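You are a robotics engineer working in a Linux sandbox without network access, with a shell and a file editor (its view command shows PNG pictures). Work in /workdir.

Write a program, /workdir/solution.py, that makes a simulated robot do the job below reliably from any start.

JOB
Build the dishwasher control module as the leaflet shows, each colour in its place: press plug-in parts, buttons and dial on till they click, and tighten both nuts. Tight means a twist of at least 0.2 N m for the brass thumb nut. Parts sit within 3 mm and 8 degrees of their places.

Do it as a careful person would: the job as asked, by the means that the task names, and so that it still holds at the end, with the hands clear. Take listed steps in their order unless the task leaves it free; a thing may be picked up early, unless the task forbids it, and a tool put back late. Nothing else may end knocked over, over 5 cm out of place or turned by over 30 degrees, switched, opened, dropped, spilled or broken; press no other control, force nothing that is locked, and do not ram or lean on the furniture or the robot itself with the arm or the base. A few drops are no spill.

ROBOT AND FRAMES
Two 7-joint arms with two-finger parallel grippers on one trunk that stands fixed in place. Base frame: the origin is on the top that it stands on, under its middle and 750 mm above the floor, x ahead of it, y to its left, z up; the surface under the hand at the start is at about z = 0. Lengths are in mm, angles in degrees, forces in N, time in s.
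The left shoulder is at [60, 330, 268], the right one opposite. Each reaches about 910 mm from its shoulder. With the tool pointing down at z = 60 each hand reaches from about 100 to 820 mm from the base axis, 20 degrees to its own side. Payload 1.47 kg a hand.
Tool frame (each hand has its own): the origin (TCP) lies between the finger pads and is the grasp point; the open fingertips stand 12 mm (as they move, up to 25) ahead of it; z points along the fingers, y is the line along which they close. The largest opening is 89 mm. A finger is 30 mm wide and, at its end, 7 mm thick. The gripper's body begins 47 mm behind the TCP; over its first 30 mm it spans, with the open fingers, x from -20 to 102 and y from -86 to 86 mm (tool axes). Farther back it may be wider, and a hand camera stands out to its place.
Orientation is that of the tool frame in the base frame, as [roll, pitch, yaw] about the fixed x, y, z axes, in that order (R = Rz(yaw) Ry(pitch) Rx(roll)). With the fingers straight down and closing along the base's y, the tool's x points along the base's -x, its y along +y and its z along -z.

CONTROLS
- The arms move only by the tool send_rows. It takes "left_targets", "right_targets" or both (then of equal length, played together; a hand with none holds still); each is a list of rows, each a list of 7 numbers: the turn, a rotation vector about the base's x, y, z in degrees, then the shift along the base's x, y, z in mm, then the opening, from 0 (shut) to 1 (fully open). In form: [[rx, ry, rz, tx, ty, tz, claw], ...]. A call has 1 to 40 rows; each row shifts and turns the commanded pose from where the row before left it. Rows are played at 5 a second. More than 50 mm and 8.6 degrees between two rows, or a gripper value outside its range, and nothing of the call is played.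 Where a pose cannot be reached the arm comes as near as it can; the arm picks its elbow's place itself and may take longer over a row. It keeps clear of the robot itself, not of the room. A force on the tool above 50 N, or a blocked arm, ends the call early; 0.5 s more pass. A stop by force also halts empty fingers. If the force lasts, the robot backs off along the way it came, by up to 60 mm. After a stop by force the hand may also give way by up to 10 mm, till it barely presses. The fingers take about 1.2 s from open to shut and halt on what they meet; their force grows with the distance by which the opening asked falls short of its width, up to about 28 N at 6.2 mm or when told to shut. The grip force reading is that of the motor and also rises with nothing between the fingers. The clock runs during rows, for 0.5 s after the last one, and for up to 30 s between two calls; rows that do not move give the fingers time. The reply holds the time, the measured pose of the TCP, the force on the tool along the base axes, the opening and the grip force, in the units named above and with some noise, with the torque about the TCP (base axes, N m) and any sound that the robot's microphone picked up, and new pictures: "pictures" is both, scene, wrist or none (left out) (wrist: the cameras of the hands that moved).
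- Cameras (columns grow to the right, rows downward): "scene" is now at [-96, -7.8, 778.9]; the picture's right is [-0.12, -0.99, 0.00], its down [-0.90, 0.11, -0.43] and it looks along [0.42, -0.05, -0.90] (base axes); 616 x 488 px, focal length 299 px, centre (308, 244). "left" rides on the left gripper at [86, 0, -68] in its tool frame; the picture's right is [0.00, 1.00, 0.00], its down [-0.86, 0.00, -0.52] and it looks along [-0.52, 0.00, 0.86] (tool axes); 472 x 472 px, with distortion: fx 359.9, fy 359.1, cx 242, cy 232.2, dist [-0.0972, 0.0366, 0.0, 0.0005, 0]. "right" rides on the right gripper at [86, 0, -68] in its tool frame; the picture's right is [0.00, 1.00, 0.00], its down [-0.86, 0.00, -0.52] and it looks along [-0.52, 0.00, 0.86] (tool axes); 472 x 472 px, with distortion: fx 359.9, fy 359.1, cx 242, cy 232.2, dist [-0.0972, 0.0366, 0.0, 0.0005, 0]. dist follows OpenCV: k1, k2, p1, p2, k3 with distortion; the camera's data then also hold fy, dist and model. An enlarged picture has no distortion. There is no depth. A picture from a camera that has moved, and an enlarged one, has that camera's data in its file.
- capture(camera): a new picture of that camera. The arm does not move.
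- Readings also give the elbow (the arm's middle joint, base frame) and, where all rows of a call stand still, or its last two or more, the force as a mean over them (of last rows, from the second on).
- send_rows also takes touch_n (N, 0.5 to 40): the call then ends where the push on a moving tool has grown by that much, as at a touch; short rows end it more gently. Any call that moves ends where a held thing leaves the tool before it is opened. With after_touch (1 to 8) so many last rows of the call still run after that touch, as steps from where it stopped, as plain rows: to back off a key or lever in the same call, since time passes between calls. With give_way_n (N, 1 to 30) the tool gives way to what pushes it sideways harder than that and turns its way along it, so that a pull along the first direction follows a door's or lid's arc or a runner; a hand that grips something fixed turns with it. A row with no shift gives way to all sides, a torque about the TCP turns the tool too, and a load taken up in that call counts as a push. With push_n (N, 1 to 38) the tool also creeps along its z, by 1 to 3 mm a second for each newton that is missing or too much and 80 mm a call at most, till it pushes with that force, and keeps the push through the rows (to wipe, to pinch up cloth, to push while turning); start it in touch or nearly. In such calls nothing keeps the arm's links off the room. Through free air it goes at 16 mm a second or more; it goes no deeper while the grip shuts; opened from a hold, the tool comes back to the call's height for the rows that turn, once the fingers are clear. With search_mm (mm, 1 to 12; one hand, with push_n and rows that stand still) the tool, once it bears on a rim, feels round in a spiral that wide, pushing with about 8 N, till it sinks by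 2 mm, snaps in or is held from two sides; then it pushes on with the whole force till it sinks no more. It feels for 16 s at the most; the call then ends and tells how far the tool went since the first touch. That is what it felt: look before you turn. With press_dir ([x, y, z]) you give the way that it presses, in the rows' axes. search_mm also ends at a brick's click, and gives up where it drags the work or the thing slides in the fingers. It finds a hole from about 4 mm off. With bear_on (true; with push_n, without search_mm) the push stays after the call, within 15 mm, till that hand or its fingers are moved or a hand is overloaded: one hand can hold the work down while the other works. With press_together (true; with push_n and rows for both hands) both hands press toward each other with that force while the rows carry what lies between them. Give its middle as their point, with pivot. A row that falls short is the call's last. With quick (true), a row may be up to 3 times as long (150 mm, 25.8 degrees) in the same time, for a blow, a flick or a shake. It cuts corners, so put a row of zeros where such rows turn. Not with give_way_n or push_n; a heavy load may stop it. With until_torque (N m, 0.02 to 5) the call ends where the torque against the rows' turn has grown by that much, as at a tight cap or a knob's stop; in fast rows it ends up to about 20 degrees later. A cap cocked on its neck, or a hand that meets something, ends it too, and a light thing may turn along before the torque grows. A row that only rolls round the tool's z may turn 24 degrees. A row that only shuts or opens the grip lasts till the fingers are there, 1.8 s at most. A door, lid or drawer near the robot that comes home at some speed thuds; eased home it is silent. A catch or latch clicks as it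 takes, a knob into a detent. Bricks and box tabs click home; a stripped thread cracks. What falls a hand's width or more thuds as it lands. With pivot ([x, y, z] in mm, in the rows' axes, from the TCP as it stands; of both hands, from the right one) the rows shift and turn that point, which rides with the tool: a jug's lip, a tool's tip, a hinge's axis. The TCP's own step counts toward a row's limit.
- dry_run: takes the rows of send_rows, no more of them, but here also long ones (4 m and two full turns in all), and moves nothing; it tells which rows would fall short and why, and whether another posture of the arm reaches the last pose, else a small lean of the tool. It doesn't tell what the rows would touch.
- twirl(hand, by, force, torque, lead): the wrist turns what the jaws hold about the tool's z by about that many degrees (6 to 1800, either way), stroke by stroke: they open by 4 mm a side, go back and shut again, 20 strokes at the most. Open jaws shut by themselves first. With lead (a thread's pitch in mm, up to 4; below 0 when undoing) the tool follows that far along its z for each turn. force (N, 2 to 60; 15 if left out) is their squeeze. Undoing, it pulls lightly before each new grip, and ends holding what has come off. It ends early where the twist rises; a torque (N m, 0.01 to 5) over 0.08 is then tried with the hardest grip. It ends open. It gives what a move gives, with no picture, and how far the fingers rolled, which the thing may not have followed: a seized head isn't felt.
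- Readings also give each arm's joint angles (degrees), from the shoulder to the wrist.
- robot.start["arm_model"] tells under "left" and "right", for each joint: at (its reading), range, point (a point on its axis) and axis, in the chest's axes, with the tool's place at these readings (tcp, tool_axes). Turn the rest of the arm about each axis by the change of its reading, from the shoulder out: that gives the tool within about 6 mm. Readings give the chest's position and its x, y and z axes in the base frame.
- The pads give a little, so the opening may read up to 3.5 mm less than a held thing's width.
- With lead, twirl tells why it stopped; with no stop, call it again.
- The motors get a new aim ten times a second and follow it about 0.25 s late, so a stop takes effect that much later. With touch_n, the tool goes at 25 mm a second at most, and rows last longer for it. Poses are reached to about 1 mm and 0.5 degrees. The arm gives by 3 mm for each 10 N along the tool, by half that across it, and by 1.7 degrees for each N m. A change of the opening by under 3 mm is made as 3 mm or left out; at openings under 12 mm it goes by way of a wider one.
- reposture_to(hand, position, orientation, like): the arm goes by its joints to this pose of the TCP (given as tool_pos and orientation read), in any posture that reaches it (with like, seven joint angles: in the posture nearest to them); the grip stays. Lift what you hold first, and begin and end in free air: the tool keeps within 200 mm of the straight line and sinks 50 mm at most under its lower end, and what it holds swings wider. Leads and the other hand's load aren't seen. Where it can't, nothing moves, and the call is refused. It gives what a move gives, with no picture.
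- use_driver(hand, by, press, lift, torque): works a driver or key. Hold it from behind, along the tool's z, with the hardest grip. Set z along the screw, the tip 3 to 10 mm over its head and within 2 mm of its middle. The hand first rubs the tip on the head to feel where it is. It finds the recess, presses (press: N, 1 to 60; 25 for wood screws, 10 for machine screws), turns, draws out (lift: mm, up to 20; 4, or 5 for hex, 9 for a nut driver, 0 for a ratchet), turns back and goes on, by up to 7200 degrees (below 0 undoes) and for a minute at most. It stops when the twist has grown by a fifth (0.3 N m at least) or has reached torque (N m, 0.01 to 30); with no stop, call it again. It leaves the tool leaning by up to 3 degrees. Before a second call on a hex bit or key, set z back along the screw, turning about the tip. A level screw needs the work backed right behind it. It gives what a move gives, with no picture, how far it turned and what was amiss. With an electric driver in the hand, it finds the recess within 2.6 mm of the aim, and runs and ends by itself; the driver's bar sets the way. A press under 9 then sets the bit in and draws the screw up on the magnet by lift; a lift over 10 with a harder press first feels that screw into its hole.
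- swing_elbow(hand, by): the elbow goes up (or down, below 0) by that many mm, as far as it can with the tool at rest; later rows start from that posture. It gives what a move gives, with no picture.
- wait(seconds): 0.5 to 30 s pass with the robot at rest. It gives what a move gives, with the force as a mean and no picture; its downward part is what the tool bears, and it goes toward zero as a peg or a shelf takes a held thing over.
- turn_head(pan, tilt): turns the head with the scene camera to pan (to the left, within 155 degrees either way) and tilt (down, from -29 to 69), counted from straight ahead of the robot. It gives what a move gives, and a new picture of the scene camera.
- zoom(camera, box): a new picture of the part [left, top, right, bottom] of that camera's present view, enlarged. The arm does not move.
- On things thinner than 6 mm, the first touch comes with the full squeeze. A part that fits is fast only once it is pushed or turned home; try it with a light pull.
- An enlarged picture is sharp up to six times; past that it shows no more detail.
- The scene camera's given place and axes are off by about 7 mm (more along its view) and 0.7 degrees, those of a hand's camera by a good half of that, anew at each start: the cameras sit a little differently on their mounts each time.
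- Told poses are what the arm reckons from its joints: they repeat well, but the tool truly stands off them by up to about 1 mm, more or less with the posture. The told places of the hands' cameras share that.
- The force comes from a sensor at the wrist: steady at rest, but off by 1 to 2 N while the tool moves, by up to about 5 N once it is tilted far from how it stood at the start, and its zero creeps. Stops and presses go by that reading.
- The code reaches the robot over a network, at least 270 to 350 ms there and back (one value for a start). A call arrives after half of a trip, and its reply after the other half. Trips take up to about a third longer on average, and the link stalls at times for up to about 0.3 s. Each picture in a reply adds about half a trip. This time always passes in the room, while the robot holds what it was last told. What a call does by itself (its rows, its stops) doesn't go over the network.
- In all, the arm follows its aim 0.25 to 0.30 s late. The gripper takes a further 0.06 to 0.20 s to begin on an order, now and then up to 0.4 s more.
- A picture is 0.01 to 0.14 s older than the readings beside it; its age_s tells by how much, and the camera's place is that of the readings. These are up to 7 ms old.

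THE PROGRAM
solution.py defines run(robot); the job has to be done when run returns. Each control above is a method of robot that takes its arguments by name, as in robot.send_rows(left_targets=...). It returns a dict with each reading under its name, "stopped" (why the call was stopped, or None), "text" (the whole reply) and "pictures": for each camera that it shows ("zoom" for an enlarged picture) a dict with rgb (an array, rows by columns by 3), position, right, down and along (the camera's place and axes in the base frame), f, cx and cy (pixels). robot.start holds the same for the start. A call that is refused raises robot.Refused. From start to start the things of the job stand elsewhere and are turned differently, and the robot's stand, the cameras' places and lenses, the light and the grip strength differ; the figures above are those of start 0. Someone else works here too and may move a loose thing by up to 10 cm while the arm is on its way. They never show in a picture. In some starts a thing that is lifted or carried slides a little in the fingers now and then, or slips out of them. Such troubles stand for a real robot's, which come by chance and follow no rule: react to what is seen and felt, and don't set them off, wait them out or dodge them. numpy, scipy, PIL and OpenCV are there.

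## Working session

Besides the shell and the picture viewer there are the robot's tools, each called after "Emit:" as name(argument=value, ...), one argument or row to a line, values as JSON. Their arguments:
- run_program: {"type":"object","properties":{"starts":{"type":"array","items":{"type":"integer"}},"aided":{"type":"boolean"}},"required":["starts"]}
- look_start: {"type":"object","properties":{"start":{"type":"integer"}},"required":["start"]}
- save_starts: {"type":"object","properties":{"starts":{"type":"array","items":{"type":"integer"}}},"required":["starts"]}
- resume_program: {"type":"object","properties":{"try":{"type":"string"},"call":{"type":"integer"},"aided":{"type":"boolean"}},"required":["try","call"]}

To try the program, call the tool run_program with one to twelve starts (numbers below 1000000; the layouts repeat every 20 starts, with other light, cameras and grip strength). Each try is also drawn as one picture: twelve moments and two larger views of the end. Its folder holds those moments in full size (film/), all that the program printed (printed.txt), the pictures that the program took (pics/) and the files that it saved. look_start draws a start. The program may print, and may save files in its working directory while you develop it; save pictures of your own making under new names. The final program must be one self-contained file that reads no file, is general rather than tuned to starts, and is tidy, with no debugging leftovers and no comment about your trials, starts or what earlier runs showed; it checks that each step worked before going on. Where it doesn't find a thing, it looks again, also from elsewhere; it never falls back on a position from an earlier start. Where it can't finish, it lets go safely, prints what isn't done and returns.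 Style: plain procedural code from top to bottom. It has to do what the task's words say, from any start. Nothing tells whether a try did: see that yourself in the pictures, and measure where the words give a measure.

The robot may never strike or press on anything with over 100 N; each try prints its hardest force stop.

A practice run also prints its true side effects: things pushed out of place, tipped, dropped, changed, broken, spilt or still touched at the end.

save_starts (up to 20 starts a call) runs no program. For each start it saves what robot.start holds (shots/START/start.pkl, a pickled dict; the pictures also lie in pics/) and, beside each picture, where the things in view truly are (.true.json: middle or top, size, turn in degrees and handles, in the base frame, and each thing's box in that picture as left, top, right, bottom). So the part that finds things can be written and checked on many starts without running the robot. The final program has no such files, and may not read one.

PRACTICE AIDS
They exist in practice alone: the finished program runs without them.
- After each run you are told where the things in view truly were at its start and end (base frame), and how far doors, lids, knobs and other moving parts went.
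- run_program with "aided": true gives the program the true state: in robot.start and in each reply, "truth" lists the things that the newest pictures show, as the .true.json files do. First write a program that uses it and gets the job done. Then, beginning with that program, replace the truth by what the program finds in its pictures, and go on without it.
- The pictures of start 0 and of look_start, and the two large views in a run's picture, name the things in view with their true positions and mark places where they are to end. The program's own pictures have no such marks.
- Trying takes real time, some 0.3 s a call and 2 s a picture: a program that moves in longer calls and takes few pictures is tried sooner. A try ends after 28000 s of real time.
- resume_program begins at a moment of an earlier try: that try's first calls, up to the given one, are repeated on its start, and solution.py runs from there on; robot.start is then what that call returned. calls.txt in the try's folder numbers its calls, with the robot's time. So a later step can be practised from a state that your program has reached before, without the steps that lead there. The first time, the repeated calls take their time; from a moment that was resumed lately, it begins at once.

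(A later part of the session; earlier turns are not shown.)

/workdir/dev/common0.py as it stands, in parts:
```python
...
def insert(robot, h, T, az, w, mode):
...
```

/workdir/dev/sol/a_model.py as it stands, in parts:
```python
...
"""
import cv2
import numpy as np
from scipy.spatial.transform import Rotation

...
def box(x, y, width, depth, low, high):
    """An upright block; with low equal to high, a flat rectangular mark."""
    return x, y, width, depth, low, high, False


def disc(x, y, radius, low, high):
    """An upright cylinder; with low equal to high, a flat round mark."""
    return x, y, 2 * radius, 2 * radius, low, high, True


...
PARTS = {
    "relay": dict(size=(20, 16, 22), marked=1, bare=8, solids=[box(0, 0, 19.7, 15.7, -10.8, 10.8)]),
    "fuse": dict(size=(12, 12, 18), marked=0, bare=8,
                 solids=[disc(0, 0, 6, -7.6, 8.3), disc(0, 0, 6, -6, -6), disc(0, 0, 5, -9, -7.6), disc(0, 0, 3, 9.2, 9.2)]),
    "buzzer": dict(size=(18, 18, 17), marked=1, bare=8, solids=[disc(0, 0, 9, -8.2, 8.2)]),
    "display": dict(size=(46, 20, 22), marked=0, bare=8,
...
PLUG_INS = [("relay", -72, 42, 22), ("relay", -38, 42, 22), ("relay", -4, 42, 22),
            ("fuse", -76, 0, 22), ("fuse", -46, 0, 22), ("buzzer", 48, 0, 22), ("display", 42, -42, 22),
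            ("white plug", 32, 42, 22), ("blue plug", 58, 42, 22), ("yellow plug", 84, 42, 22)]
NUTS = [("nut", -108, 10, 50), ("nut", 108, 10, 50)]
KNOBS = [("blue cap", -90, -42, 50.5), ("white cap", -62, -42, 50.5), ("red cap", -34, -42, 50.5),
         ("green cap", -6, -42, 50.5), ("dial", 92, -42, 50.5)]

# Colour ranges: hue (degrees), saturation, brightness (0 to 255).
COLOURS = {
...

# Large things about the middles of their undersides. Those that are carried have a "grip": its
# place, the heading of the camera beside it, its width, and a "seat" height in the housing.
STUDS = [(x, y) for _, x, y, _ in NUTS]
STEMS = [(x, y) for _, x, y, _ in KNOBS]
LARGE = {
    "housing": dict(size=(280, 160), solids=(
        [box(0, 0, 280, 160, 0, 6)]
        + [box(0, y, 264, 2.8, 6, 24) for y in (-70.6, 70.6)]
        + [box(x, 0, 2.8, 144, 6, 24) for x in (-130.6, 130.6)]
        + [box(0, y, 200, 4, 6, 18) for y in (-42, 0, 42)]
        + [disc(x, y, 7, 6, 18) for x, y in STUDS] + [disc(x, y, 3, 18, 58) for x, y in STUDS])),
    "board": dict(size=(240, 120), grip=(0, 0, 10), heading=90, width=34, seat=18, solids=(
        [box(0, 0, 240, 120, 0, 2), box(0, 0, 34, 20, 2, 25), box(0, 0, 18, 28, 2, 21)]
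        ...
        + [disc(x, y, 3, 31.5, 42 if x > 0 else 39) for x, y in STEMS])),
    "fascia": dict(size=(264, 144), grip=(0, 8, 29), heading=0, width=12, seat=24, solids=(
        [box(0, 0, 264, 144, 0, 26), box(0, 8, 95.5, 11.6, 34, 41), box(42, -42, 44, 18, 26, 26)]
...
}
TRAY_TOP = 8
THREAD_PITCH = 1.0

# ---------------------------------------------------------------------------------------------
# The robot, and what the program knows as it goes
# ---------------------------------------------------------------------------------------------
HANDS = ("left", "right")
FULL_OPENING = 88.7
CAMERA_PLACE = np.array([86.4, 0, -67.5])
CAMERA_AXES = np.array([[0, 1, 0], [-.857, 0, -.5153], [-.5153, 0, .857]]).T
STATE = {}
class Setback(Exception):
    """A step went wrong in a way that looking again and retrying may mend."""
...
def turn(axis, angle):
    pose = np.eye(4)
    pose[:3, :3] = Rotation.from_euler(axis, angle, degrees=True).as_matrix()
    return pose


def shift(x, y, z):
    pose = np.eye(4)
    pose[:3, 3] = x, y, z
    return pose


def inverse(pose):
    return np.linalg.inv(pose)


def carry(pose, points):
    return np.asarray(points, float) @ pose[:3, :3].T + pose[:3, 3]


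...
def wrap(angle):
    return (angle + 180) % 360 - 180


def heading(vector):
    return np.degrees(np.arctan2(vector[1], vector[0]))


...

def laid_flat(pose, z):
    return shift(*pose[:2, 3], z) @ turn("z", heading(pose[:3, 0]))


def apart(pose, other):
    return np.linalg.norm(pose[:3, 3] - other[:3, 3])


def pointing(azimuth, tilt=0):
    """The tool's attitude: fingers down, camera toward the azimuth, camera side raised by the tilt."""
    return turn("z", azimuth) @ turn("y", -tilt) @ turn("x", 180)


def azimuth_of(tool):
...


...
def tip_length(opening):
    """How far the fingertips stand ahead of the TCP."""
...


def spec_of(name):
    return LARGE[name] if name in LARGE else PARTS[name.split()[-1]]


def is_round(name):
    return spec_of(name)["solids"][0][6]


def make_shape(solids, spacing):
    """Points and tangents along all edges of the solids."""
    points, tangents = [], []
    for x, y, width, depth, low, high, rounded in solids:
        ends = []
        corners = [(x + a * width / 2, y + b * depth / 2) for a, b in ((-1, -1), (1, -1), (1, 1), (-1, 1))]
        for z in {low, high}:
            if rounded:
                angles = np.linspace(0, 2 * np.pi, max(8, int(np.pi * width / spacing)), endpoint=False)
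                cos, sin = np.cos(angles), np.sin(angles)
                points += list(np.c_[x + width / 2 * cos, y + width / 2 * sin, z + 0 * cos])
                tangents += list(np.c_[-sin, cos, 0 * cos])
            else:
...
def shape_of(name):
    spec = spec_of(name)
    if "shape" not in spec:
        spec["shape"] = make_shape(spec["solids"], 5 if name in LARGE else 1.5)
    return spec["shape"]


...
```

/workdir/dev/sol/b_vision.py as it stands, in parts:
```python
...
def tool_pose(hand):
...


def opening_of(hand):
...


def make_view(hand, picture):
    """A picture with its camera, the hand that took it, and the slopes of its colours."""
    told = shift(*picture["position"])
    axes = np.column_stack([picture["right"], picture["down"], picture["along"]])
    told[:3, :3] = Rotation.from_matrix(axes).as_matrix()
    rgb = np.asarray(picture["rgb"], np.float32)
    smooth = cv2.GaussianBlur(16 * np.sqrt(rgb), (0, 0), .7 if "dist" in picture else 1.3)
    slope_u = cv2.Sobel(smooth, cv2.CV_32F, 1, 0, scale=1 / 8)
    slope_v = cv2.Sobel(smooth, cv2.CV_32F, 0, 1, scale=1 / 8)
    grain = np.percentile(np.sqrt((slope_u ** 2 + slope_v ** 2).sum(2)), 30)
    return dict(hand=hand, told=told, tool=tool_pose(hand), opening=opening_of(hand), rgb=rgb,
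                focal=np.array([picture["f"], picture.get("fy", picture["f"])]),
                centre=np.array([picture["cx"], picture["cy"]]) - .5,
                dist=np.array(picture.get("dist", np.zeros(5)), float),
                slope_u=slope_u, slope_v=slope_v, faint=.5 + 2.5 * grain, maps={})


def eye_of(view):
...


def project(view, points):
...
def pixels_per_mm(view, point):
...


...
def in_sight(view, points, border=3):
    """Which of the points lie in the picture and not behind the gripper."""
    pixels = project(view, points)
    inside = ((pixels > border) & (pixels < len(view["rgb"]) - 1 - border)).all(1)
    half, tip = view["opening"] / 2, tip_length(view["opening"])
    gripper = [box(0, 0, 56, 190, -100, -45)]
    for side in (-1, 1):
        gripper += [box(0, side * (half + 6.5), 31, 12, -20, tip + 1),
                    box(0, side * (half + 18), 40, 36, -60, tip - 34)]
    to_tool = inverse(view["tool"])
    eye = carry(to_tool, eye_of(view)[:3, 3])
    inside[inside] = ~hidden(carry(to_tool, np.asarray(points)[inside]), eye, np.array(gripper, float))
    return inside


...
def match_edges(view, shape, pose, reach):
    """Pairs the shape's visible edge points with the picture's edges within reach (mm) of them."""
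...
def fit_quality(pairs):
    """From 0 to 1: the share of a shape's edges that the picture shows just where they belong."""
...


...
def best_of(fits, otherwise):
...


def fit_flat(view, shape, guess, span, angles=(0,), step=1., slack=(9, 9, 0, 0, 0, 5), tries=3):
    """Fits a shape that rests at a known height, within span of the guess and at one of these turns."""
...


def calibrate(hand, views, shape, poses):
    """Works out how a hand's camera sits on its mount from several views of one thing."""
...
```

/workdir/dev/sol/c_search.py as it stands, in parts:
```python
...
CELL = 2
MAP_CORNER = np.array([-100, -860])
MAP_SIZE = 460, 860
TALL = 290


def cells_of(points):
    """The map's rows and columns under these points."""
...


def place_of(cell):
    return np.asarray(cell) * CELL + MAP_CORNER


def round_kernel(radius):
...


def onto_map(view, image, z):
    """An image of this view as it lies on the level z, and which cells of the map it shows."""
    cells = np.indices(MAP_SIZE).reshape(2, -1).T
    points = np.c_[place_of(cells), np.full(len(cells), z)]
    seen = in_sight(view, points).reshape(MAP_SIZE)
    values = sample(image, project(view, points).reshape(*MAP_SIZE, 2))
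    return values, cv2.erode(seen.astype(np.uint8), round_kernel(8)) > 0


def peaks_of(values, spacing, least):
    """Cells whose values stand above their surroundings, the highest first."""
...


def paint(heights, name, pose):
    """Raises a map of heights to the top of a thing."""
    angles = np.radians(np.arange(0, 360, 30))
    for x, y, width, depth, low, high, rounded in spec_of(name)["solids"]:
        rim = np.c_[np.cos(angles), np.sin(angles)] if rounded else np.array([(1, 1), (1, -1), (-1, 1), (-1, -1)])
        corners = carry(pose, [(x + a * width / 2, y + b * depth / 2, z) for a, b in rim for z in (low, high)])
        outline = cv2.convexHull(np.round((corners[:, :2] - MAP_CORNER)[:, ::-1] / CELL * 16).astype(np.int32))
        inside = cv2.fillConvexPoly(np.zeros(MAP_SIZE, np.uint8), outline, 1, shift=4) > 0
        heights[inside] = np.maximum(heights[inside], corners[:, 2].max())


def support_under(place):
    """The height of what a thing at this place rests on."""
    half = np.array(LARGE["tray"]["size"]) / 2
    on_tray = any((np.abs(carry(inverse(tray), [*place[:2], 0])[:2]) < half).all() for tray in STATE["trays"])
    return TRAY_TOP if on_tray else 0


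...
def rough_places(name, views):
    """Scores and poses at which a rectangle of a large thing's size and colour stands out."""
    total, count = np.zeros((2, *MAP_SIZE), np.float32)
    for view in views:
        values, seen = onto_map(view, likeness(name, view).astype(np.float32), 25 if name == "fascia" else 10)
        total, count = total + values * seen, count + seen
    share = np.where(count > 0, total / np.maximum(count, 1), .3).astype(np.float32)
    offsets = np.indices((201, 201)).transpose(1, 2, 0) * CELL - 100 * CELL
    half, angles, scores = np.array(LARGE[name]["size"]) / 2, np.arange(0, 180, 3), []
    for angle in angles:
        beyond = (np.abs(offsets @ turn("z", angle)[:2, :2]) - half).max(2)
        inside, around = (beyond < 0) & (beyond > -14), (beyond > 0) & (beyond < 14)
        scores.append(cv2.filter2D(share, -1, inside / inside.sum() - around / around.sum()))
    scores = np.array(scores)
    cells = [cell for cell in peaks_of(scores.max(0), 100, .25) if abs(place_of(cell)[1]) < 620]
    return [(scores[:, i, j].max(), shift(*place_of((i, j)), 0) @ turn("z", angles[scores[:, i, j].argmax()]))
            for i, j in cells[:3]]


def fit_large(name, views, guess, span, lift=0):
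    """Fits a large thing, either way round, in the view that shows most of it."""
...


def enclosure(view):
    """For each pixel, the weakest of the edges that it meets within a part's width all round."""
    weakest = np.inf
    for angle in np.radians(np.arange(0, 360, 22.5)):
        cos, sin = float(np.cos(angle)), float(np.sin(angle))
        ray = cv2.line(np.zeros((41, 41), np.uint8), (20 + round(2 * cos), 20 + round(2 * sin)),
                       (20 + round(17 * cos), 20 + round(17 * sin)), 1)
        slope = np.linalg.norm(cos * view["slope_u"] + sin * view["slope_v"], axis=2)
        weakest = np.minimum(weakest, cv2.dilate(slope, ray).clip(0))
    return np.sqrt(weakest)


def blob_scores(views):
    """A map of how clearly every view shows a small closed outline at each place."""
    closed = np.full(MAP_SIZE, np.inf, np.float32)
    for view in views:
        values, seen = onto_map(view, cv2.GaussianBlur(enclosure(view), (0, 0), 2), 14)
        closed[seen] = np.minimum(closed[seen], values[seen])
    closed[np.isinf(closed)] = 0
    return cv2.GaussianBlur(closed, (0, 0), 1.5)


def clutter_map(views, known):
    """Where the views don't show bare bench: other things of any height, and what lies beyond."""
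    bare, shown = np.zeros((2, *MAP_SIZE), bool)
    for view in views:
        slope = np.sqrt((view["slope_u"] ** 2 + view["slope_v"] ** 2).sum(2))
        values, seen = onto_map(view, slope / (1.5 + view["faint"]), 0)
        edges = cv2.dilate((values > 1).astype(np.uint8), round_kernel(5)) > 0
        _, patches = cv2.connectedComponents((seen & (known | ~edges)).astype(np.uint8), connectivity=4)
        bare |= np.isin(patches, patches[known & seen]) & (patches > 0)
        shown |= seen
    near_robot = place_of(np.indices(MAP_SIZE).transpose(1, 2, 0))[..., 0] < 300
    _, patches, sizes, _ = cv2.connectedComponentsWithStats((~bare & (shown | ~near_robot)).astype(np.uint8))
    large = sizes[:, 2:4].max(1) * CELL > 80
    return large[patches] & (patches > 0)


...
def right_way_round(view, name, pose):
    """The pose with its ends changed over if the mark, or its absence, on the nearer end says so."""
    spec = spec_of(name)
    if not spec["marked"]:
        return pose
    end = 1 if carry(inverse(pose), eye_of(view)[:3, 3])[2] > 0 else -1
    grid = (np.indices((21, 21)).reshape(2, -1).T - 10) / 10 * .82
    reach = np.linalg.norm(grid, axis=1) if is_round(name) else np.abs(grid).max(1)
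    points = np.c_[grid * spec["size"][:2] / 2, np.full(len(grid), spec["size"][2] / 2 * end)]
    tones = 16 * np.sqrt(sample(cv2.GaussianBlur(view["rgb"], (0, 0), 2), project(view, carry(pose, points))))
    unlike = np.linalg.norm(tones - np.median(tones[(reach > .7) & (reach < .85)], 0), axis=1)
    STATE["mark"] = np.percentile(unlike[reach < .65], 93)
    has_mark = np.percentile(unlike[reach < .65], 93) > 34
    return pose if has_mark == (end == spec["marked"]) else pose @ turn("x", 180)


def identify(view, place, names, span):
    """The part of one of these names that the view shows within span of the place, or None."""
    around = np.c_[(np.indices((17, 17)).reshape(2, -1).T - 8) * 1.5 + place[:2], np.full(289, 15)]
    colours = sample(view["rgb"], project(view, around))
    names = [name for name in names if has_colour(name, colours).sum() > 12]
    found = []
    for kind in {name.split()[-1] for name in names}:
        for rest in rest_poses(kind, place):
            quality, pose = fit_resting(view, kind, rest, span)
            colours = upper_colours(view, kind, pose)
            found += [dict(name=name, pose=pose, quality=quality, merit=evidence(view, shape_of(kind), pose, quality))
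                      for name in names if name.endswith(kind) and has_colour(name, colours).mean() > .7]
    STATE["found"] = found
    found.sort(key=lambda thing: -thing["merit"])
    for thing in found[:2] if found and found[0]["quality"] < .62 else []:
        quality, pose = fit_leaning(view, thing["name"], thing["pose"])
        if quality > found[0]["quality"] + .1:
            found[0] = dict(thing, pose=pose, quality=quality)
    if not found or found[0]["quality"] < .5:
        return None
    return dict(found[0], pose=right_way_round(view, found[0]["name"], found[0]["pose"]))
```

```bash
cd /workdir/dev/sol && python3 - <<'E'
import re
a=open('a_model.py').read()
a=a.replace('''                 solids=[disc(0, 0, 6, -7.6, 8.3), disc(0, 0, 6, -6, -6), disc(0, 0, 5, -9, -7.6), disc(0, 0, 3, 9.2, 9.2)]),''',
'''                 solids=[disc(0, 0, 6, -7.6, 8.3), disc(0, 0, 6, -6, -6), disc(0, 0, 5, -9, -7.6),
                         disc(0, 0, 3, 9.2, 9.2)]),''')
a=a.replace('''import cv2
import numpy as np
''','''from collections import Counter
from itertools import product

import cv2
import numpy as np
''')
a=a.replace('''         ("green cap", -6, -42, 50.5), ("dial", 92, -42, 50.5)]
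''','''         ("green cap", -6, -42, 50.5), ("dial", 92, -42, 50.5)]
STEPS = [("board", 0, 0, 18), *PLUG_INS, ("fascia", 0, 0, 24), *NUTS, *KNOBS]
''')
a=a.replace('''# Large things about the middles of their undersides. Those that are carried have a "grip": its
# place, the heading of the camera beside it, its width, and a "seat" height in the housing.
STUDS = [(x, y) for _, x, y, _ in NUTS]
STEMS = [(x, y) for _, x, y, _ in KNOBS]
''','''# Large things about the middles of their undersides. Those that are carried have a "grip": where
# the fingertips go, with the heading of the camera beside them and the width between them.
STUDS = [(x, y) for _, x, y, _ in NUTS]
STEMS = [(x, y) for _, x, y, _ in KNOBS]
STUD_SOLIDS = [disc(x, y, 7, 6, 18) for x, y in STUDS] + [disc(x, y, 3, 18, 58) for x, y in STUDS]
''')
a=a.replace('''        + [box(0, y, 200, 4, 6, 18) for y in (-42, 0, 42)]
        + [disc(x, y, 7, 6, 18) for x, y in STUDS] + [disc(x, y, 3, 18, 58) for x, y in STUDS])),''','''        + [box(0, y, 200, 4, 6, 18) for y in (-42, 0, 42)] + STUD_SOLIDS)),''')
a=a.replace("width=34, seat=18, ","width=34, ").replace("width=12, seat=24, ","width=12, ")
a=a.replace('''TRAY_TOP = 8
THREAD_PITCH = 1.0
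''','''TRAY_TOP = 8
TRAY_RIM = 11
THREAD_PITCH = 1.0
THREAD_LENGTH = 6.0
''')
a=a.replace('''def spec_of(name):
    return LARGE[name] if name in LARGE else PARTS[name.split()[-1]]


def is_round(name):
    return spec_of(name)["solids"][0][6]
''','''def spec_of(name):
    """What is known of a kind of thing; the "unit" is the housing with all that has been fitted."""
    if name == "unit":
        return STATE["built"]
    return LARGE[name] if name in LARGE else PARTS[name.split()[-1]]


def is_small(name):
    return name.split()[-1] in PARTS


def is_round(name):
    return spec_of(name)["solids"][0][6]


def extent(name, pose, direction):
    """How long a small part is in this direction."""
    size, along = spec_of(name)["size"], np.abs(np.asarray(direction) @ pose[:3, :3])
    return size[0] * np.hypot(*along[:2]) + size[2] * along[2] if is_round(name) else along @ size
''')
a=a.replace('make_shape(spec["solids"], 5 if name in LARGE else 1.5)','make_shape(spec["solids"], 1.5 if is_small(name) else 5)')
a=a.replace('''def laid_flat(pose, z):''','''def raised(pose, height):
    return shift(0, 0, height) @ pose


def turn_between(pose, goal):
    """The rotation vector that turns a pose into the goal, or rows of them."""
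    rotation = goal[..., :3, :3] @ np.swapaxes(pose[..., :3, :3], -1, -2)
    return Rotation.from_matrix(rotation).as_rotvec(degrees=True)


def laid_flat(pose, z):''')
a=a.replace('''def apart(pose, other):
    return np.linalg.norm(pose[:3, 3] - other[:3, 3])
''','''def apart(pose, other):
    return np.linalg.norm(pose[:3, 3] - other[:3, 3])


def alike(pose, other, distance, angle):
    return apart(pose, other) < distance and np.linalg.norm(turn_between(pose, other)) < angle
''')
open('a_model.py','w').write(a)

b=open('b_vision.py').read()
b=b.replace('''    return dict(hand=hand, told=told, tool=tool_pose(hand), opening=opening_of(hand), rgb=rgb,
''','''    return dict(hand=hand, told=told, tool=tool_pose(hand), opening=opening_of(hand), screens=[], rgb=rgb,
''')
b=b.replace('''    gripper = [box(0, 0, 56, 190, -100, -45)]
''','''    gripper = [box(0, 0, 56, 190, -100, -45), *view["screens"]]
''')
open('b_vision.py','w').write(b)

c=open('c_search.py').read()
i=c.index('def paint('); j=c.index('def support_under')
c=c[:i]+'''def height_map(things):
    """A map of the tops of these things."""
    angles = np.radians(np.arange(0, 360, 30))
    rims = np.array([(1, 1), (1, -1), (-1, 1), (-1, -1)]), np.c_[np.cos(angles), np.sin(angles)]
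    hulls = [carry(thing["pose"], [(x + a * width / 2, y + b * depth / 2, z)
                                   for a, b in rims[rounded] for z in (low, high)])
             for thing in things for x, y, width, depth, low, high, rounded in spec_of(thing["name"])["solids"]]
    heights = np.zeros(MAP_SIZE, np.float32)
    for corners in sorted(hulls, key=lambda corners: corners[:, 2].max()):
        outline = np.round((corners[:, :2] - MAP_CORNER)[:, ::-1] / CELL * 16).astype(np.int32)
        cv2.fillConvexPoly(heights, cv2.convexHull(outline), corners[:, 2].max(), shift=4)
    return heights


'''+c[j:]
c=c.replace('''    on_tray = any((np.abs(carry(inverse(tray), [*place[:2], 0])[:2]) < half).all() for tray in STATE["trays"])
    return TRAY_TOP if on_tray else 0''','''    offsets = [carry(inverse(tray["pose"]), [*place[:2], 0])[:2] for tray in STATE["trays"]]
    return TRAY_TOP if any((np.abs(offset) < half).all() for offset in offsets) else 0''')
c=c.replace('''TALL = 290
''','''MAP_PLACES = np.indices(MAP_SIZE).transpose(1, 2, 0) * CELL + MAP_CORNER
''')
c=c.replace('''def place_of(cell):
    return np.asarray(cell) * CELL + MAP_CORNER
''','''def distances_from(place):
    return np.linalg.norm(MAP_PLACES - place[:2], axis=2)
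''')
c=c.replace('''def onto_map(''','''def grown(image, radius):
    return cv2.dilate(image.astype(np.float32), round_kernel(radius))


def depth_inside(region):
    return cv2.distanceTransform(region.astype(np.uint8), cv2.DIST_L2, 3) * CELL


def onto_map(''')
c=c.replace('''    cells = np.indices(MAP_SIZE).reshape(2, -1).T
    points = np.c_[place_of(cells), np.full(len(cells), z)]
''','''    points = np.insert(MAP_PLACES.reshape(-1, 2), 2, z, axis=1)
''')
c=c.replace('''    cells = [cell for cell in peaks_of(scores.max(0), 100, .25) if abs(place_of(cell)[1]) < 620]
    return [(scores[:, i, j].max(), shift(*place_of((i, j)), 0) @ turn("z", angles[scores[:, i, j].argmax()]))''','''    cells = [(i, j) for i, j in peaks_of(scores.max(0), 100, .25) if abs(MAP_PLACES[i, j, 1]) < 620]
    return [(scores[:, i, j].max(), shift(*MAP_PLACES[i, j], 0) @ turn("z", angles[scores[:, i, j].argmax()]))''')
c=c.replace('''    near_robot = place_of(np.indices(MAP_SIZE).transpose(1, 2, 0))[..., 0] < 300
''','''    near_robot = MAP_PLACES[..., 0] < 300
''')
c=c.replace('''    STATE["mark"] = np.percentile(unlike[reach < .65], 93)
''','').replace('''    STATE["found"] = found
''','')
c=c.replace('''def enclosure(view):''','''def find_large(name, views):
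    """The pose of a large thing, or None."""
    fits = []
    for score, guess in rough_places(name, views):
        guess = raised(guess, 0 if name == "unit" else support_under(guess[:3, 3]))
        quality, pose = fit_large(name, views, guess, 12, 2 if STATE["calibrated"] else 8)
        fits.append((score * quality, pose))
    merit, pose = best_of(fits, None)
    return pose if merit > .22 else None


def enclosure(view):''')
c=c.replace('''        values, seen = onto_map(view, cv2.GaussianBlur(enclosure(view), (0, 0), 2), 14)
''','''        values, seen = onto_map(view, cv2.GaussianBlur(enclosure(view), (0, 0), 2), 14)
        view["remoteness"] = np.where(seen, distances_from(eye_of(view)[:3, 3]), np.inf)
''')
open('c_search.py','w').write(c)
E
cat > d_reach.py <<'E'
# ---------------------------------------------------------------------------------------------
# Choosing poses that the arms reach and that have room
# ---------------------------------------------------------------------------------------------

ELBOW_SIDES = np.array([0, 60, -60, 120, -120, 180, -180, 230, -230])
JOINT_MARGINS = np.array([25, 20, 30, 12, 30, 20, 25])
HOVER = 85
CLUTTER_HEIGHT = 290
BARRED = 100


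def shoulder_of(hand):
    return carry(STATE["chest"], STATE["arms"][hand]["point"][0])


def joints_of(hand):
    return np.array(STATE["reading"][hand + "_joint angles"], float)


def arm_frames(hand, joints):
    """For rows of joint angles: the tool's poses, and the joints' places and axes."""
    model, frames, places, axes = STATE["arms"][hand], np.tile(STATE["chest"], (len(joints), 1, 1)), [], []
    for point, axis, angles in zip(model["point"], model["axis"], (joints - model["at"]).T):
        places.append(frames[:, :3] @ np.r_[point, 1])
        axes.append(frames[:, :3, :3] @ axis)
        step = np.tile(np.eye(4), (len(joints), 1, 1))
        step[:, :3, :3] = Rotation.from_rotvec(np.outer(angles, axis), degrees=True).as_matrix()
        step[:, :3, 3] = point - step[:, :3, :3] @ point
        frames = frames @ step
    tool = shift(*model["tcp"])
    tool[:3, :3] = np.transpose(model["tool_axes"])
    return frames @ tool, np.stack(places, 1), np.stack(axes, 1)


def wrist_offsets(hand, tools):
    return tools[:, :3, 3] - 200 * tools[:, :3, 2] - shoulder_of(hand)


def solve_arm(hand, tools, joints, sides=None):
    """Joint angles for these tool poses, with the elbow so far to the side, and what each falls short by."""
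    across = np.cross((0, 0, 1), wrist_offsets(hand, tools))
    across /= np.linalg.norm(across, axis=1, keepdims=True)
    for _ in range(30):
        now, places, axes = arm_frames(hand, joints)
        side = ((places[:, 3] - shoulder_of(hand)) * across).sum(1)
        sides = side if sides is None else sides
        miss = np.c_[(tools - now)[:, :3, 3], 200 * np.radians(turn_between(now, tools)), .3 * (sides - side)]
        swing = np.cross(axes, places[:, 3:4] - places) @ across[:, :, None] * (np.arange(7) < 3)[:, None]
        slopes = np.concatenate([np.cross(axes, now[:, None, :3, 3] - places), 200 * axes, .3 * swing], 2)
        normal = slopes @ slopes.transpose(0, 2, 1) + 50 * np.eye(7)
        step = np.degrees(np.linalg.solve(normal, slopes @ miss[..., None]))[..., 0]
        joints = joints + step * 15 / np.maximum(np.abs(step).max(1, keepdims=True), 15)
    return joints, np.linalg.norm(miss[:, :6], axis=1)


def room_maps(leaving=None):
    """What the hands keep clear of: known heights, the same with a margin, and depth into the clutter."""
    things = [thing for thing in STATE["things"] + STATE["trays"] if thing is not leaving]
    if STATE["unit"] is not None:
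        things.append(dict(name="unit", pose=STATE["unit"]))
    heights = height_map(things)
    for place, radius, top in [(np.zeros(2), 35, 800)] + [(shoulder_of(hand), 55, 330) for hand in HANDS]:
        heights[distances_from(place) < 66] = 20
        heights[distances_from(place) < radius] = top
    return dict(heights=heights, close=grown(heights, 2), wide=grown(heights, 10) + 4,
                clutter=depth_inside(grown(STATE["clutter"], 16) > 0))


def block_points(low, high, spacing):
    lines = [np.linspace(a, b, int(np.ceil(abs(b - a) / spacing)) + 1) for a, b in zip(low, high)]
    return np.stack(np.meshgrid(*lines), -1).reshape(-1, 3)


def hand_points(width, gap):
    """Points through the fingers, as they open from this width by the gap a side, and through the rest."""
    inner, outer, tip = width / 2, width / 2 + gap, tip_length(width)
    finger = np.vstack([block_points((-15, inner, tip - back), (15, outer + 7 + back / 6, tip - back), 4)
                        for back in (0, 10, 20)])
    wrist = block_points((-55, -55, -150), (55, 55, -78), 16)
    body = [block_points((-20, -outer - 30, -77), (20, outer + 30, tip - 34), 16),
            block_points((20, -22, -95), (110, 22, -50), 16), wrist[np.hypot(*wrist[:, :2].T) < 58]]
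    return np.vstack([finger, finger * (1, -1, 1)]), np.vstack(body)


def crowding(room, points, heights="wide"):
    """The cost of having these points, or each row of them, where they are."""
    cells = cells_of(points)
    intrusion = (room["clutter"][cells] * (points[..., 2] < CLUTTER_HEIGHT)).max(-1)
    return BARRED * (points[..., 2] < room[heights][cells]).any(-1) + np.minimum(4 * intrusion, 24 + intrusion / 2)


def hand_crowding(room, tool, width, gap):
    fingers, body = hand_points(width, gap)
    return max(crowding(room, carry(tool, fingers), "close"), crowding(room, carry(tool, body)))


def link_points(places):
    """Points round the lower forearm and the wrist, for rows of joint places."""
    middles = [places[:, 5] + share * (places[:, end] - places[:, 5]) for end, share in product((3, 6), (0, .2, .4))]
    around = np.array([(40, 0, -20), (-40, 0, -20), (0, 40, -20), (0, -40, -20), (0, 0, -55)])
    return (np.stack(middles, 1)[:, :, None] + around).reshape(len(places), -1, 3)


def postures(hand, tools, room, hover):
    """For each tool pose, the cost of the best posture for it and for hovering over it, and the latter."""
    model, count = STATE["arms"][hand], len(ELBOW_SIDES)
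    sense, (lowest, highest) = model["axis"][0][2], np.transpose(model["range"])
    bearings = heading(wrist_offsets(hand, tools).T)
    joints = np.repeat([(sense * bearing, -25, 0, 140, 0, 60, sense * wrap(bearing - azimuth_of(tool)))
                        for bearing, tool in zip(bearings, tools)], count, 0)
    sides = np.tile(ELBOW_SIDES, len(tools))
    costs = np.abs(sides) / 60
    for lift in (0, hover):
        joints, short = solve_arm(hand, raised(np.repeat(tools, count, 0), lift), joints, sides)
        if lift == 0:
            joints[:, 6] = wrap(joints[:, 6])
            costs += crowding(room, link_points(arm_frames(hand, joints)[1]))
        margins = np.minimum(joints - lowest, highest - joints)
        costs += (np.maximum(JOINT_MARGINS - margins, 0) ** 2).sum(1) / 80 + BARRED * (margins.min(1) < 2) + 10 * short
    costs += np.abs(joints - joints_of(hand)).sum(1) / 150
    best = costs.reshape(-1, count).argmin(1) + count * np.arange(len(tools))
    return costs[best], joints[best]


def cheapest(hand, options, room, hover=HOVER):
    """Of options with a tool pose, a width, a gap and a cost, the one that costs least all told."""
    rated = []
    for option in options:
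        tool = option["tool"]
        failures = sum(who == hand and alike(tool, pose, 15, 20) for who, pose in STATE["failures"])
        stretch = max(0, np.linalg.norm(wrist_offsets(hand, tool[None])) - 620) / 8
        cost = option["cost"] + 15 * failures + stretch + hand_crowding(room, tool, option["width"], option["gap"])
        if cost < BARRED:
            rated.append(dict(option, hand=hand, cost=cost))
    rated.sort(key=lambda option: option["cost"])
    best = dict(cost=BARRED)
    while rated and rated[0]["cost"] < best["cost"] - 2:
        batch, rated = rated[:24], rated[24:]
        for option, cost, joints in zip(batch, *postures(hand, np.array([o["tool"] for o in batch]), room, hover)):
            if option["cost"] + cost < best["cost"]:
                best = dict(option, cost=option["cost"] + cost, joints=joints)
    return best
E
cat > e_move.py <<'E'
# ---------------------------------------------------------------------------------------------
# Moving and taking pictures
# ---------------------------------------------------------------------------------------------

TRAVEL_LEVELS = 110, 150, 200, 260, 340


def call(control, **arguments):
    """Uses one of the robot's controls, and notes the readings, a click, and a thing that got away."""
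    reply = getattr(STATE["robot"], control)(**arguments)
    if "left_tool_pos" in reply:
        STATE["reading"] = reply
    STATE["clicked"] |= "snap" in str(reply.get("heard"))
    load = STATE["load"]
    if load and ("left the tool" in str(reply.get("stopped")) or opening_of(load["hand"]) < load["width"] / 2):
        STATE["load"] = None
        raise Setback(f"the {load['name']} slipped out of the fingers")
    return reply


def play(hand, rows, **options):
    rows = [[*map(float, row), STATE["claw"][hand]] for row in rows]
    return call("send_rows", **{hand + "_targets": rows}, **options)


def set_jaws(hand, opening):
    STATE["claw"][hand] = float(min(opening / FULL_OPENING, 1))
    play(hand, np.zeros((1, 6)))


def push(hand, force, rows=8):
    """Presses along the fingers, giving way to the sides."""
    play(hand, np.zeros((rows, 6)), push_n=force, give_way_n=1)


def glide(hand, goal, step=40, **options):
    """Moves the tool along a straight line; tells whether it got there."""
    now = tool_pose(hand)
    move = np.r_[turn_between(now, goal), (goal - now)[:3, 3]]
    count = min(39, int(max(np.linalg.norm(move[:3]) / 8, np.linalg.norm(move[3:]) / step)) + 1)
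    reply = play(hand, [move / count] * count + [np.zeros(6)], **options)
    return not reply["stopped"] and alike(tool_pose(hand), goal, 3, 3)


def go(hand, goal, step=40):
    if not glide(hand, goal, step):
        STATE["failures"].append((hand, goal))
        raise Setback(f"the {hand} hand didn't get where it was sent")


def lift(hand, height):
    glide(hand, raised(tool_pose(hand), height), 25)


def swept_points(hand):
    """Points through a hand and what it holds, in the tool's frame."""
    points, load = list(hand_points(opening_of(hand), 0)), STATE["load"]
    if load and load["hand"] == hand:
        points.append(carry(load["hold"], shape_of(load["name"])["points"]))
    return np.vstack(points)


def route_is_clear(hand, stops, room):
    """Whether the hand and its load pass clear of all as the joints run from stop to stop."""
    joints = np.vstack([np.linspace(start, end, 16) for start, end in zip(stops, stops[1:])])
    tools, points = arm_frames(hand, joints)[0], swept_points(hand)
    costs = np.array([crowding(room, carry(raised(tool, -20), points)) for tool in tools])
    return costs.max() < BARRED and costs.max() <= max(costs[0], costs[-1]) + 4


def home_of(hand):
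    return shift(*shoulder_of(hand)[:2] * (1, .5) + (260, 0), 0) @ pointing(0)


def at_level(pose, level):
    return raised(pose, max(0, level - pose[2, 3]))


def travel(hand, goal, joints):
    """Takes the tool through free air to a goal, in this posture and no higher than it has to."""
    clear_the_way(hand)
    if alike(tool_pose(hand), goal, 30, 25) and np.abs(joints - joints_of(hand)).max() < 60:
        return go(hand, goal)
    room = room_maps()
    for detour, level in product((False, True), TRAVEL_LEVELS):
        poses, seeds = [tool_pose(hand), goal], [joints_of(hand), joints]
        if detour:
            poses.insert(1, home_of(hand))
            seeds.insert(1, postures(hand, at_level(poses[1], level)[None], room, 0)[1][0])
        poses = np.array([at_level(pose, level) for pose in poses])
        stops, short = solve_arm(hand, poses, np.array(seeds))
        if short.max() > 3 or not route_is_clear(hand, stops, room):
            continue
        if apart(poses[0], tool_pose(hand)) > 3:
            glide(hand, poses[0], 30)
        if all(reposture(hand, pose, stop) for pose, stop in zip(poses[1:], stops[1:])):
            return go(hand, goal) if not alike(tool_pose(hand), goal, 3, 3) else None
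    STATE["failures"].append((hand, goal))
    raise Setback(f"the {hand} hand found no way")


def reposture(hand, goal, joints):
    angles = Rotation.from_matrix(goal[:3, :3]).as_euler("xyz", degrees=True)
    try:
        reply = call("reposture_to", hand=hand, position=goal[:3, 3].tolist(), orientation=angles.tolist(),
                     like=joints.tolist())
    except STATE["robot"].Refused:
        return False
    if reply["stopped"]:
        raise Setback(f"the {hand} hand was stopped on its way")
    return True


def visit(hand, goal):
    """Takes the tool to a pose in free air, in whichever posture suits."""
    if not alike(tool_pose(hand), goal, 3, 3):
        travel(hand, goal, postures(hand, goal[None], room_maps(), 0)[1][0])


def park(hand):
    side = np.sign(shoulder_of(hand)[1])
    visit(hand, shift(*shoulder_of(hand)[:2] + (170, 330 * side), 340) @ pointing(60 * side))
    STATE["out"] -= {hand}


def clear_the_way(hand):
    """Parks the other hand, if it is out."""
    others = STATE["out"] - {hand}
    STATE["out"] = set()
    try:
        for other in others:
            park(other)
    finally:
        STATE["out"] |= {hand}


def looking_at(point, azimuth, tilt, distance):
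    """The tool's pose for a camera that looks at this point."""
    return shift(*point) @ pointing(azimuth, tilt) @ shift(*-CAMERA_PLACE - distance * CAMERA_AXES[:, 2])


def photograph(hand):
    return make_view(hand, call("capture", camera=hand)["pictures"][hand])


def close_up(hand, point, size):
    """An enlarged picture of a square of this size round a point."""
    lens = dict(STATE["lens"][hand], told=tool_pose(hand) @ STATE["lens"][hand]["on_tool"])
    edge = len(lens["rgb"])
    half = np.clip(size / 2 * pixels_per_mm(lens, point), edge / 12, edge / 2)
    middle = project(lens, point).clip(half, edge - half)
    reply = call("zoom", camera=hand, box=np.r_[middle - half, middle + half].tolist())
    return make_view(hand, reply["pictures"]["zoom"])
E
cat > f_stock.py <<'E'
# ---------------------------------------------------------------------------------------------
# Taking stock
# ---------------------------------------------------------------------------------------------

STATIONS = {"right": (-160, -380, -600), "left": (500, 270, 60)}
STATION_SHIFTS = (0, 0), (-45, 60), (40, -60)


def survey():
    """Pictures of the bench from above, from other places each time."""
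    x, y = STATION_SHIFTS[STATE["surveys"] % len(STATION_SHIFTS)]
    STATE["surveys"] += 1
    views = []
    for hand, stations in STATIONS.items():
        for station in stations:
            visit(hand, shift(345 + x, station + y, 420) @ pointing(0, 28) @ shift(*-CAMERA_PLACE))
            if opening_of(hand) < FULL_OPENING - 5:
                set_jaws(hand, FULL_OPENING)
            views.append(photograph(hand))
    return views


def unit_close_ups(hand, azimuth):
    """Enlarged pictures of the unit's two ends, with the camera toward this azimuth."""
    visit(hand, looking_at(STATE["unit"][:3, 3], azimuth, 15, 340) @ shift(20, 0, 0))
    return [close_up(hand, carry(STATE["unit"], (x, 0, 15)), 200) for x in (-80, 80)]


def calibrate_on_housing(hand):
    """Views the empty housing from three sides, which also tells which way round it stands."""
    outward = heading(STATE["unit"][:3, 3] - shoulder_of(hand))
    views = [view for angle in (-80, 0, 80) for view in unit_close_ups(hand, outward + angle)]
    shape, studs = shape_of("housing"), make_shape(STUD_SOLIDS, 2)
    for span, lift_slack in ((12, 8), (4, 2), (3, 2)):
        fits = [fit_flat(view, shape, STATE["unit"], span, (-1, 0, 1), 1, (9, 9, lift_slack, .5, .5, 5), 8)
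                for view in views]
        way = max((0, 180), key=lambda way: sum(fit_quality(match_edges(view, studs, pose @ turn("z", way), 1.5))
                                                for view, (_, pose) in zip(views, fits)))
        quality = min(quality for quality, _ in fits)
        if quality > .3:
            quality, STATE["unit"] = calibrate(hand, views, shape, [pose @ turn("z", way) for _, pose in fits])
    if quality < .45:
        STATE["mount"][hand] = np.eye(4)
        raise Setback("the housing wasn't seen clearly")


def measure_unit(hand, azimuth):
    """Sets the unit's pose by where its two studs are seen."""
    studs = []
    for view, (x, y) in zip(unit_close_ups(hand, azimuth), STUDS):
        quality, pose = fit_flat(view, shape_of("unit"), STATE["unit"], 6, (-1.5, 0, 1.5))
        if quality < .4:
            STATE["stale"] = True
            raise Setback("the housing isn't where it was")
        studs.append(carry(pose, (x, y, 0)))
    STATE["unit"] = (shift(*np.mean(studs, 0)) @ turn("z", heading(studs[1] - studs[0]))
                     @ shift(*-np.mean(STUDS, 0), 0))


def missing_names():
    """The things still to be fitted whose places aren't known."""
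    return list(Counter(step[0] for step in STATE["steps"]) - Counter(thing["name"] for thing in STATE["things"]))


def find_parts(views):
    """Takes a close look at each small outline, the clearest first, until no part is missing."""
    scores = np.maximum(*[blob_scores([view for view in views if view["hand"] == hand]) for hand in HANDS])
    nearest = np.argmin([view["remoteness"] for view in views], 0)
    scores[grown(depth_inside(STATE["clutter"]) > 24, 24) > 0] /= 2
    scores[grown(height_map(STATE["things"] + [dict(name="unit", pose=STATE["unit"])]), 4) > 0] = 0
    for least, index in product((2.6, 2, 1.6), reversed(range(len(views)))):
        hand = views[index]["hand"]
        while any(map(is_small, missing_names())) and scores[nearest == index].max(initial=0) > least:
            place = MAP_PLACES.reshape(-1, 2)[(scores * (nearest == index)).argmax()]
            visit(hand, views[index]["tool"])
            names = [name for name in missing_names() if is_small(name)]
            thing = identify(close_up(hand, np.r_[place, 14], 80), place, names, 8)
            scores[distances_from(place) < (5 if thing else 12)] = 0
            if thing and all(apart(thing["pose"], other["pose"]) > 10 for other in STATE["things"]):
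                STATE["things"].append(thing)
                scores[grown(height_map([thing]), 6) > 0] = 0


def take_stock():
    """Finds the housing, the trays, whatever else stands about, and the things that are missing."""
    STATE["stale"] = True
    views = survey()
    unit = find_large("unit", views)
    if unit is None:
        raise Setback("the housing wasn't found")
    if STATE["calibrated"] and unit[:3, 0] @ STATE["unit"][:3, 0] < 0:
        unit = unit @ turn("z", 180)
    STATE["unit"] = laid_flat(unit, 0)
    if not STATE["calibrated"]:
        for hand in HANDS:
            calibrate_on_housing(hand)
        STATE["calibrated"] = True
    STATE["trays"] = STATE["trays"] or [dict(name="tray", pose=fit_large("tray", views, guess, 3)[1])
                                        for score, guess in rough_places("tray", views) if score > .45]
    STATE["things"] = [thing for thing in STATE["things"] if is_small(thing["name"])]
    for name in missing_names():
        pose = None if is_small(name) else find_large(name, views)
        if pose is not None:
            STATE["things"].append(dict(name=name, pose=pose))
    known = height_map(STATE["things"] + STATE["trays"] + [dict(name="unit", pose=STATE["unit"])])
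    STATE["clutter"] = clutter_map(views, grown(known, 16) > 0)
    find_parts(views)
    for thing in STATE["things"]:
        STATE["clutter"] &= grown(height_map([thing]), 22) == 0
    for place in (np.zeros(2), *map(shoulder_of, HANDS)):
        STATE["clutter"] &= distances_from(place) > 150
    STATE["stale"] = False
E
```

```text
(no output)
```

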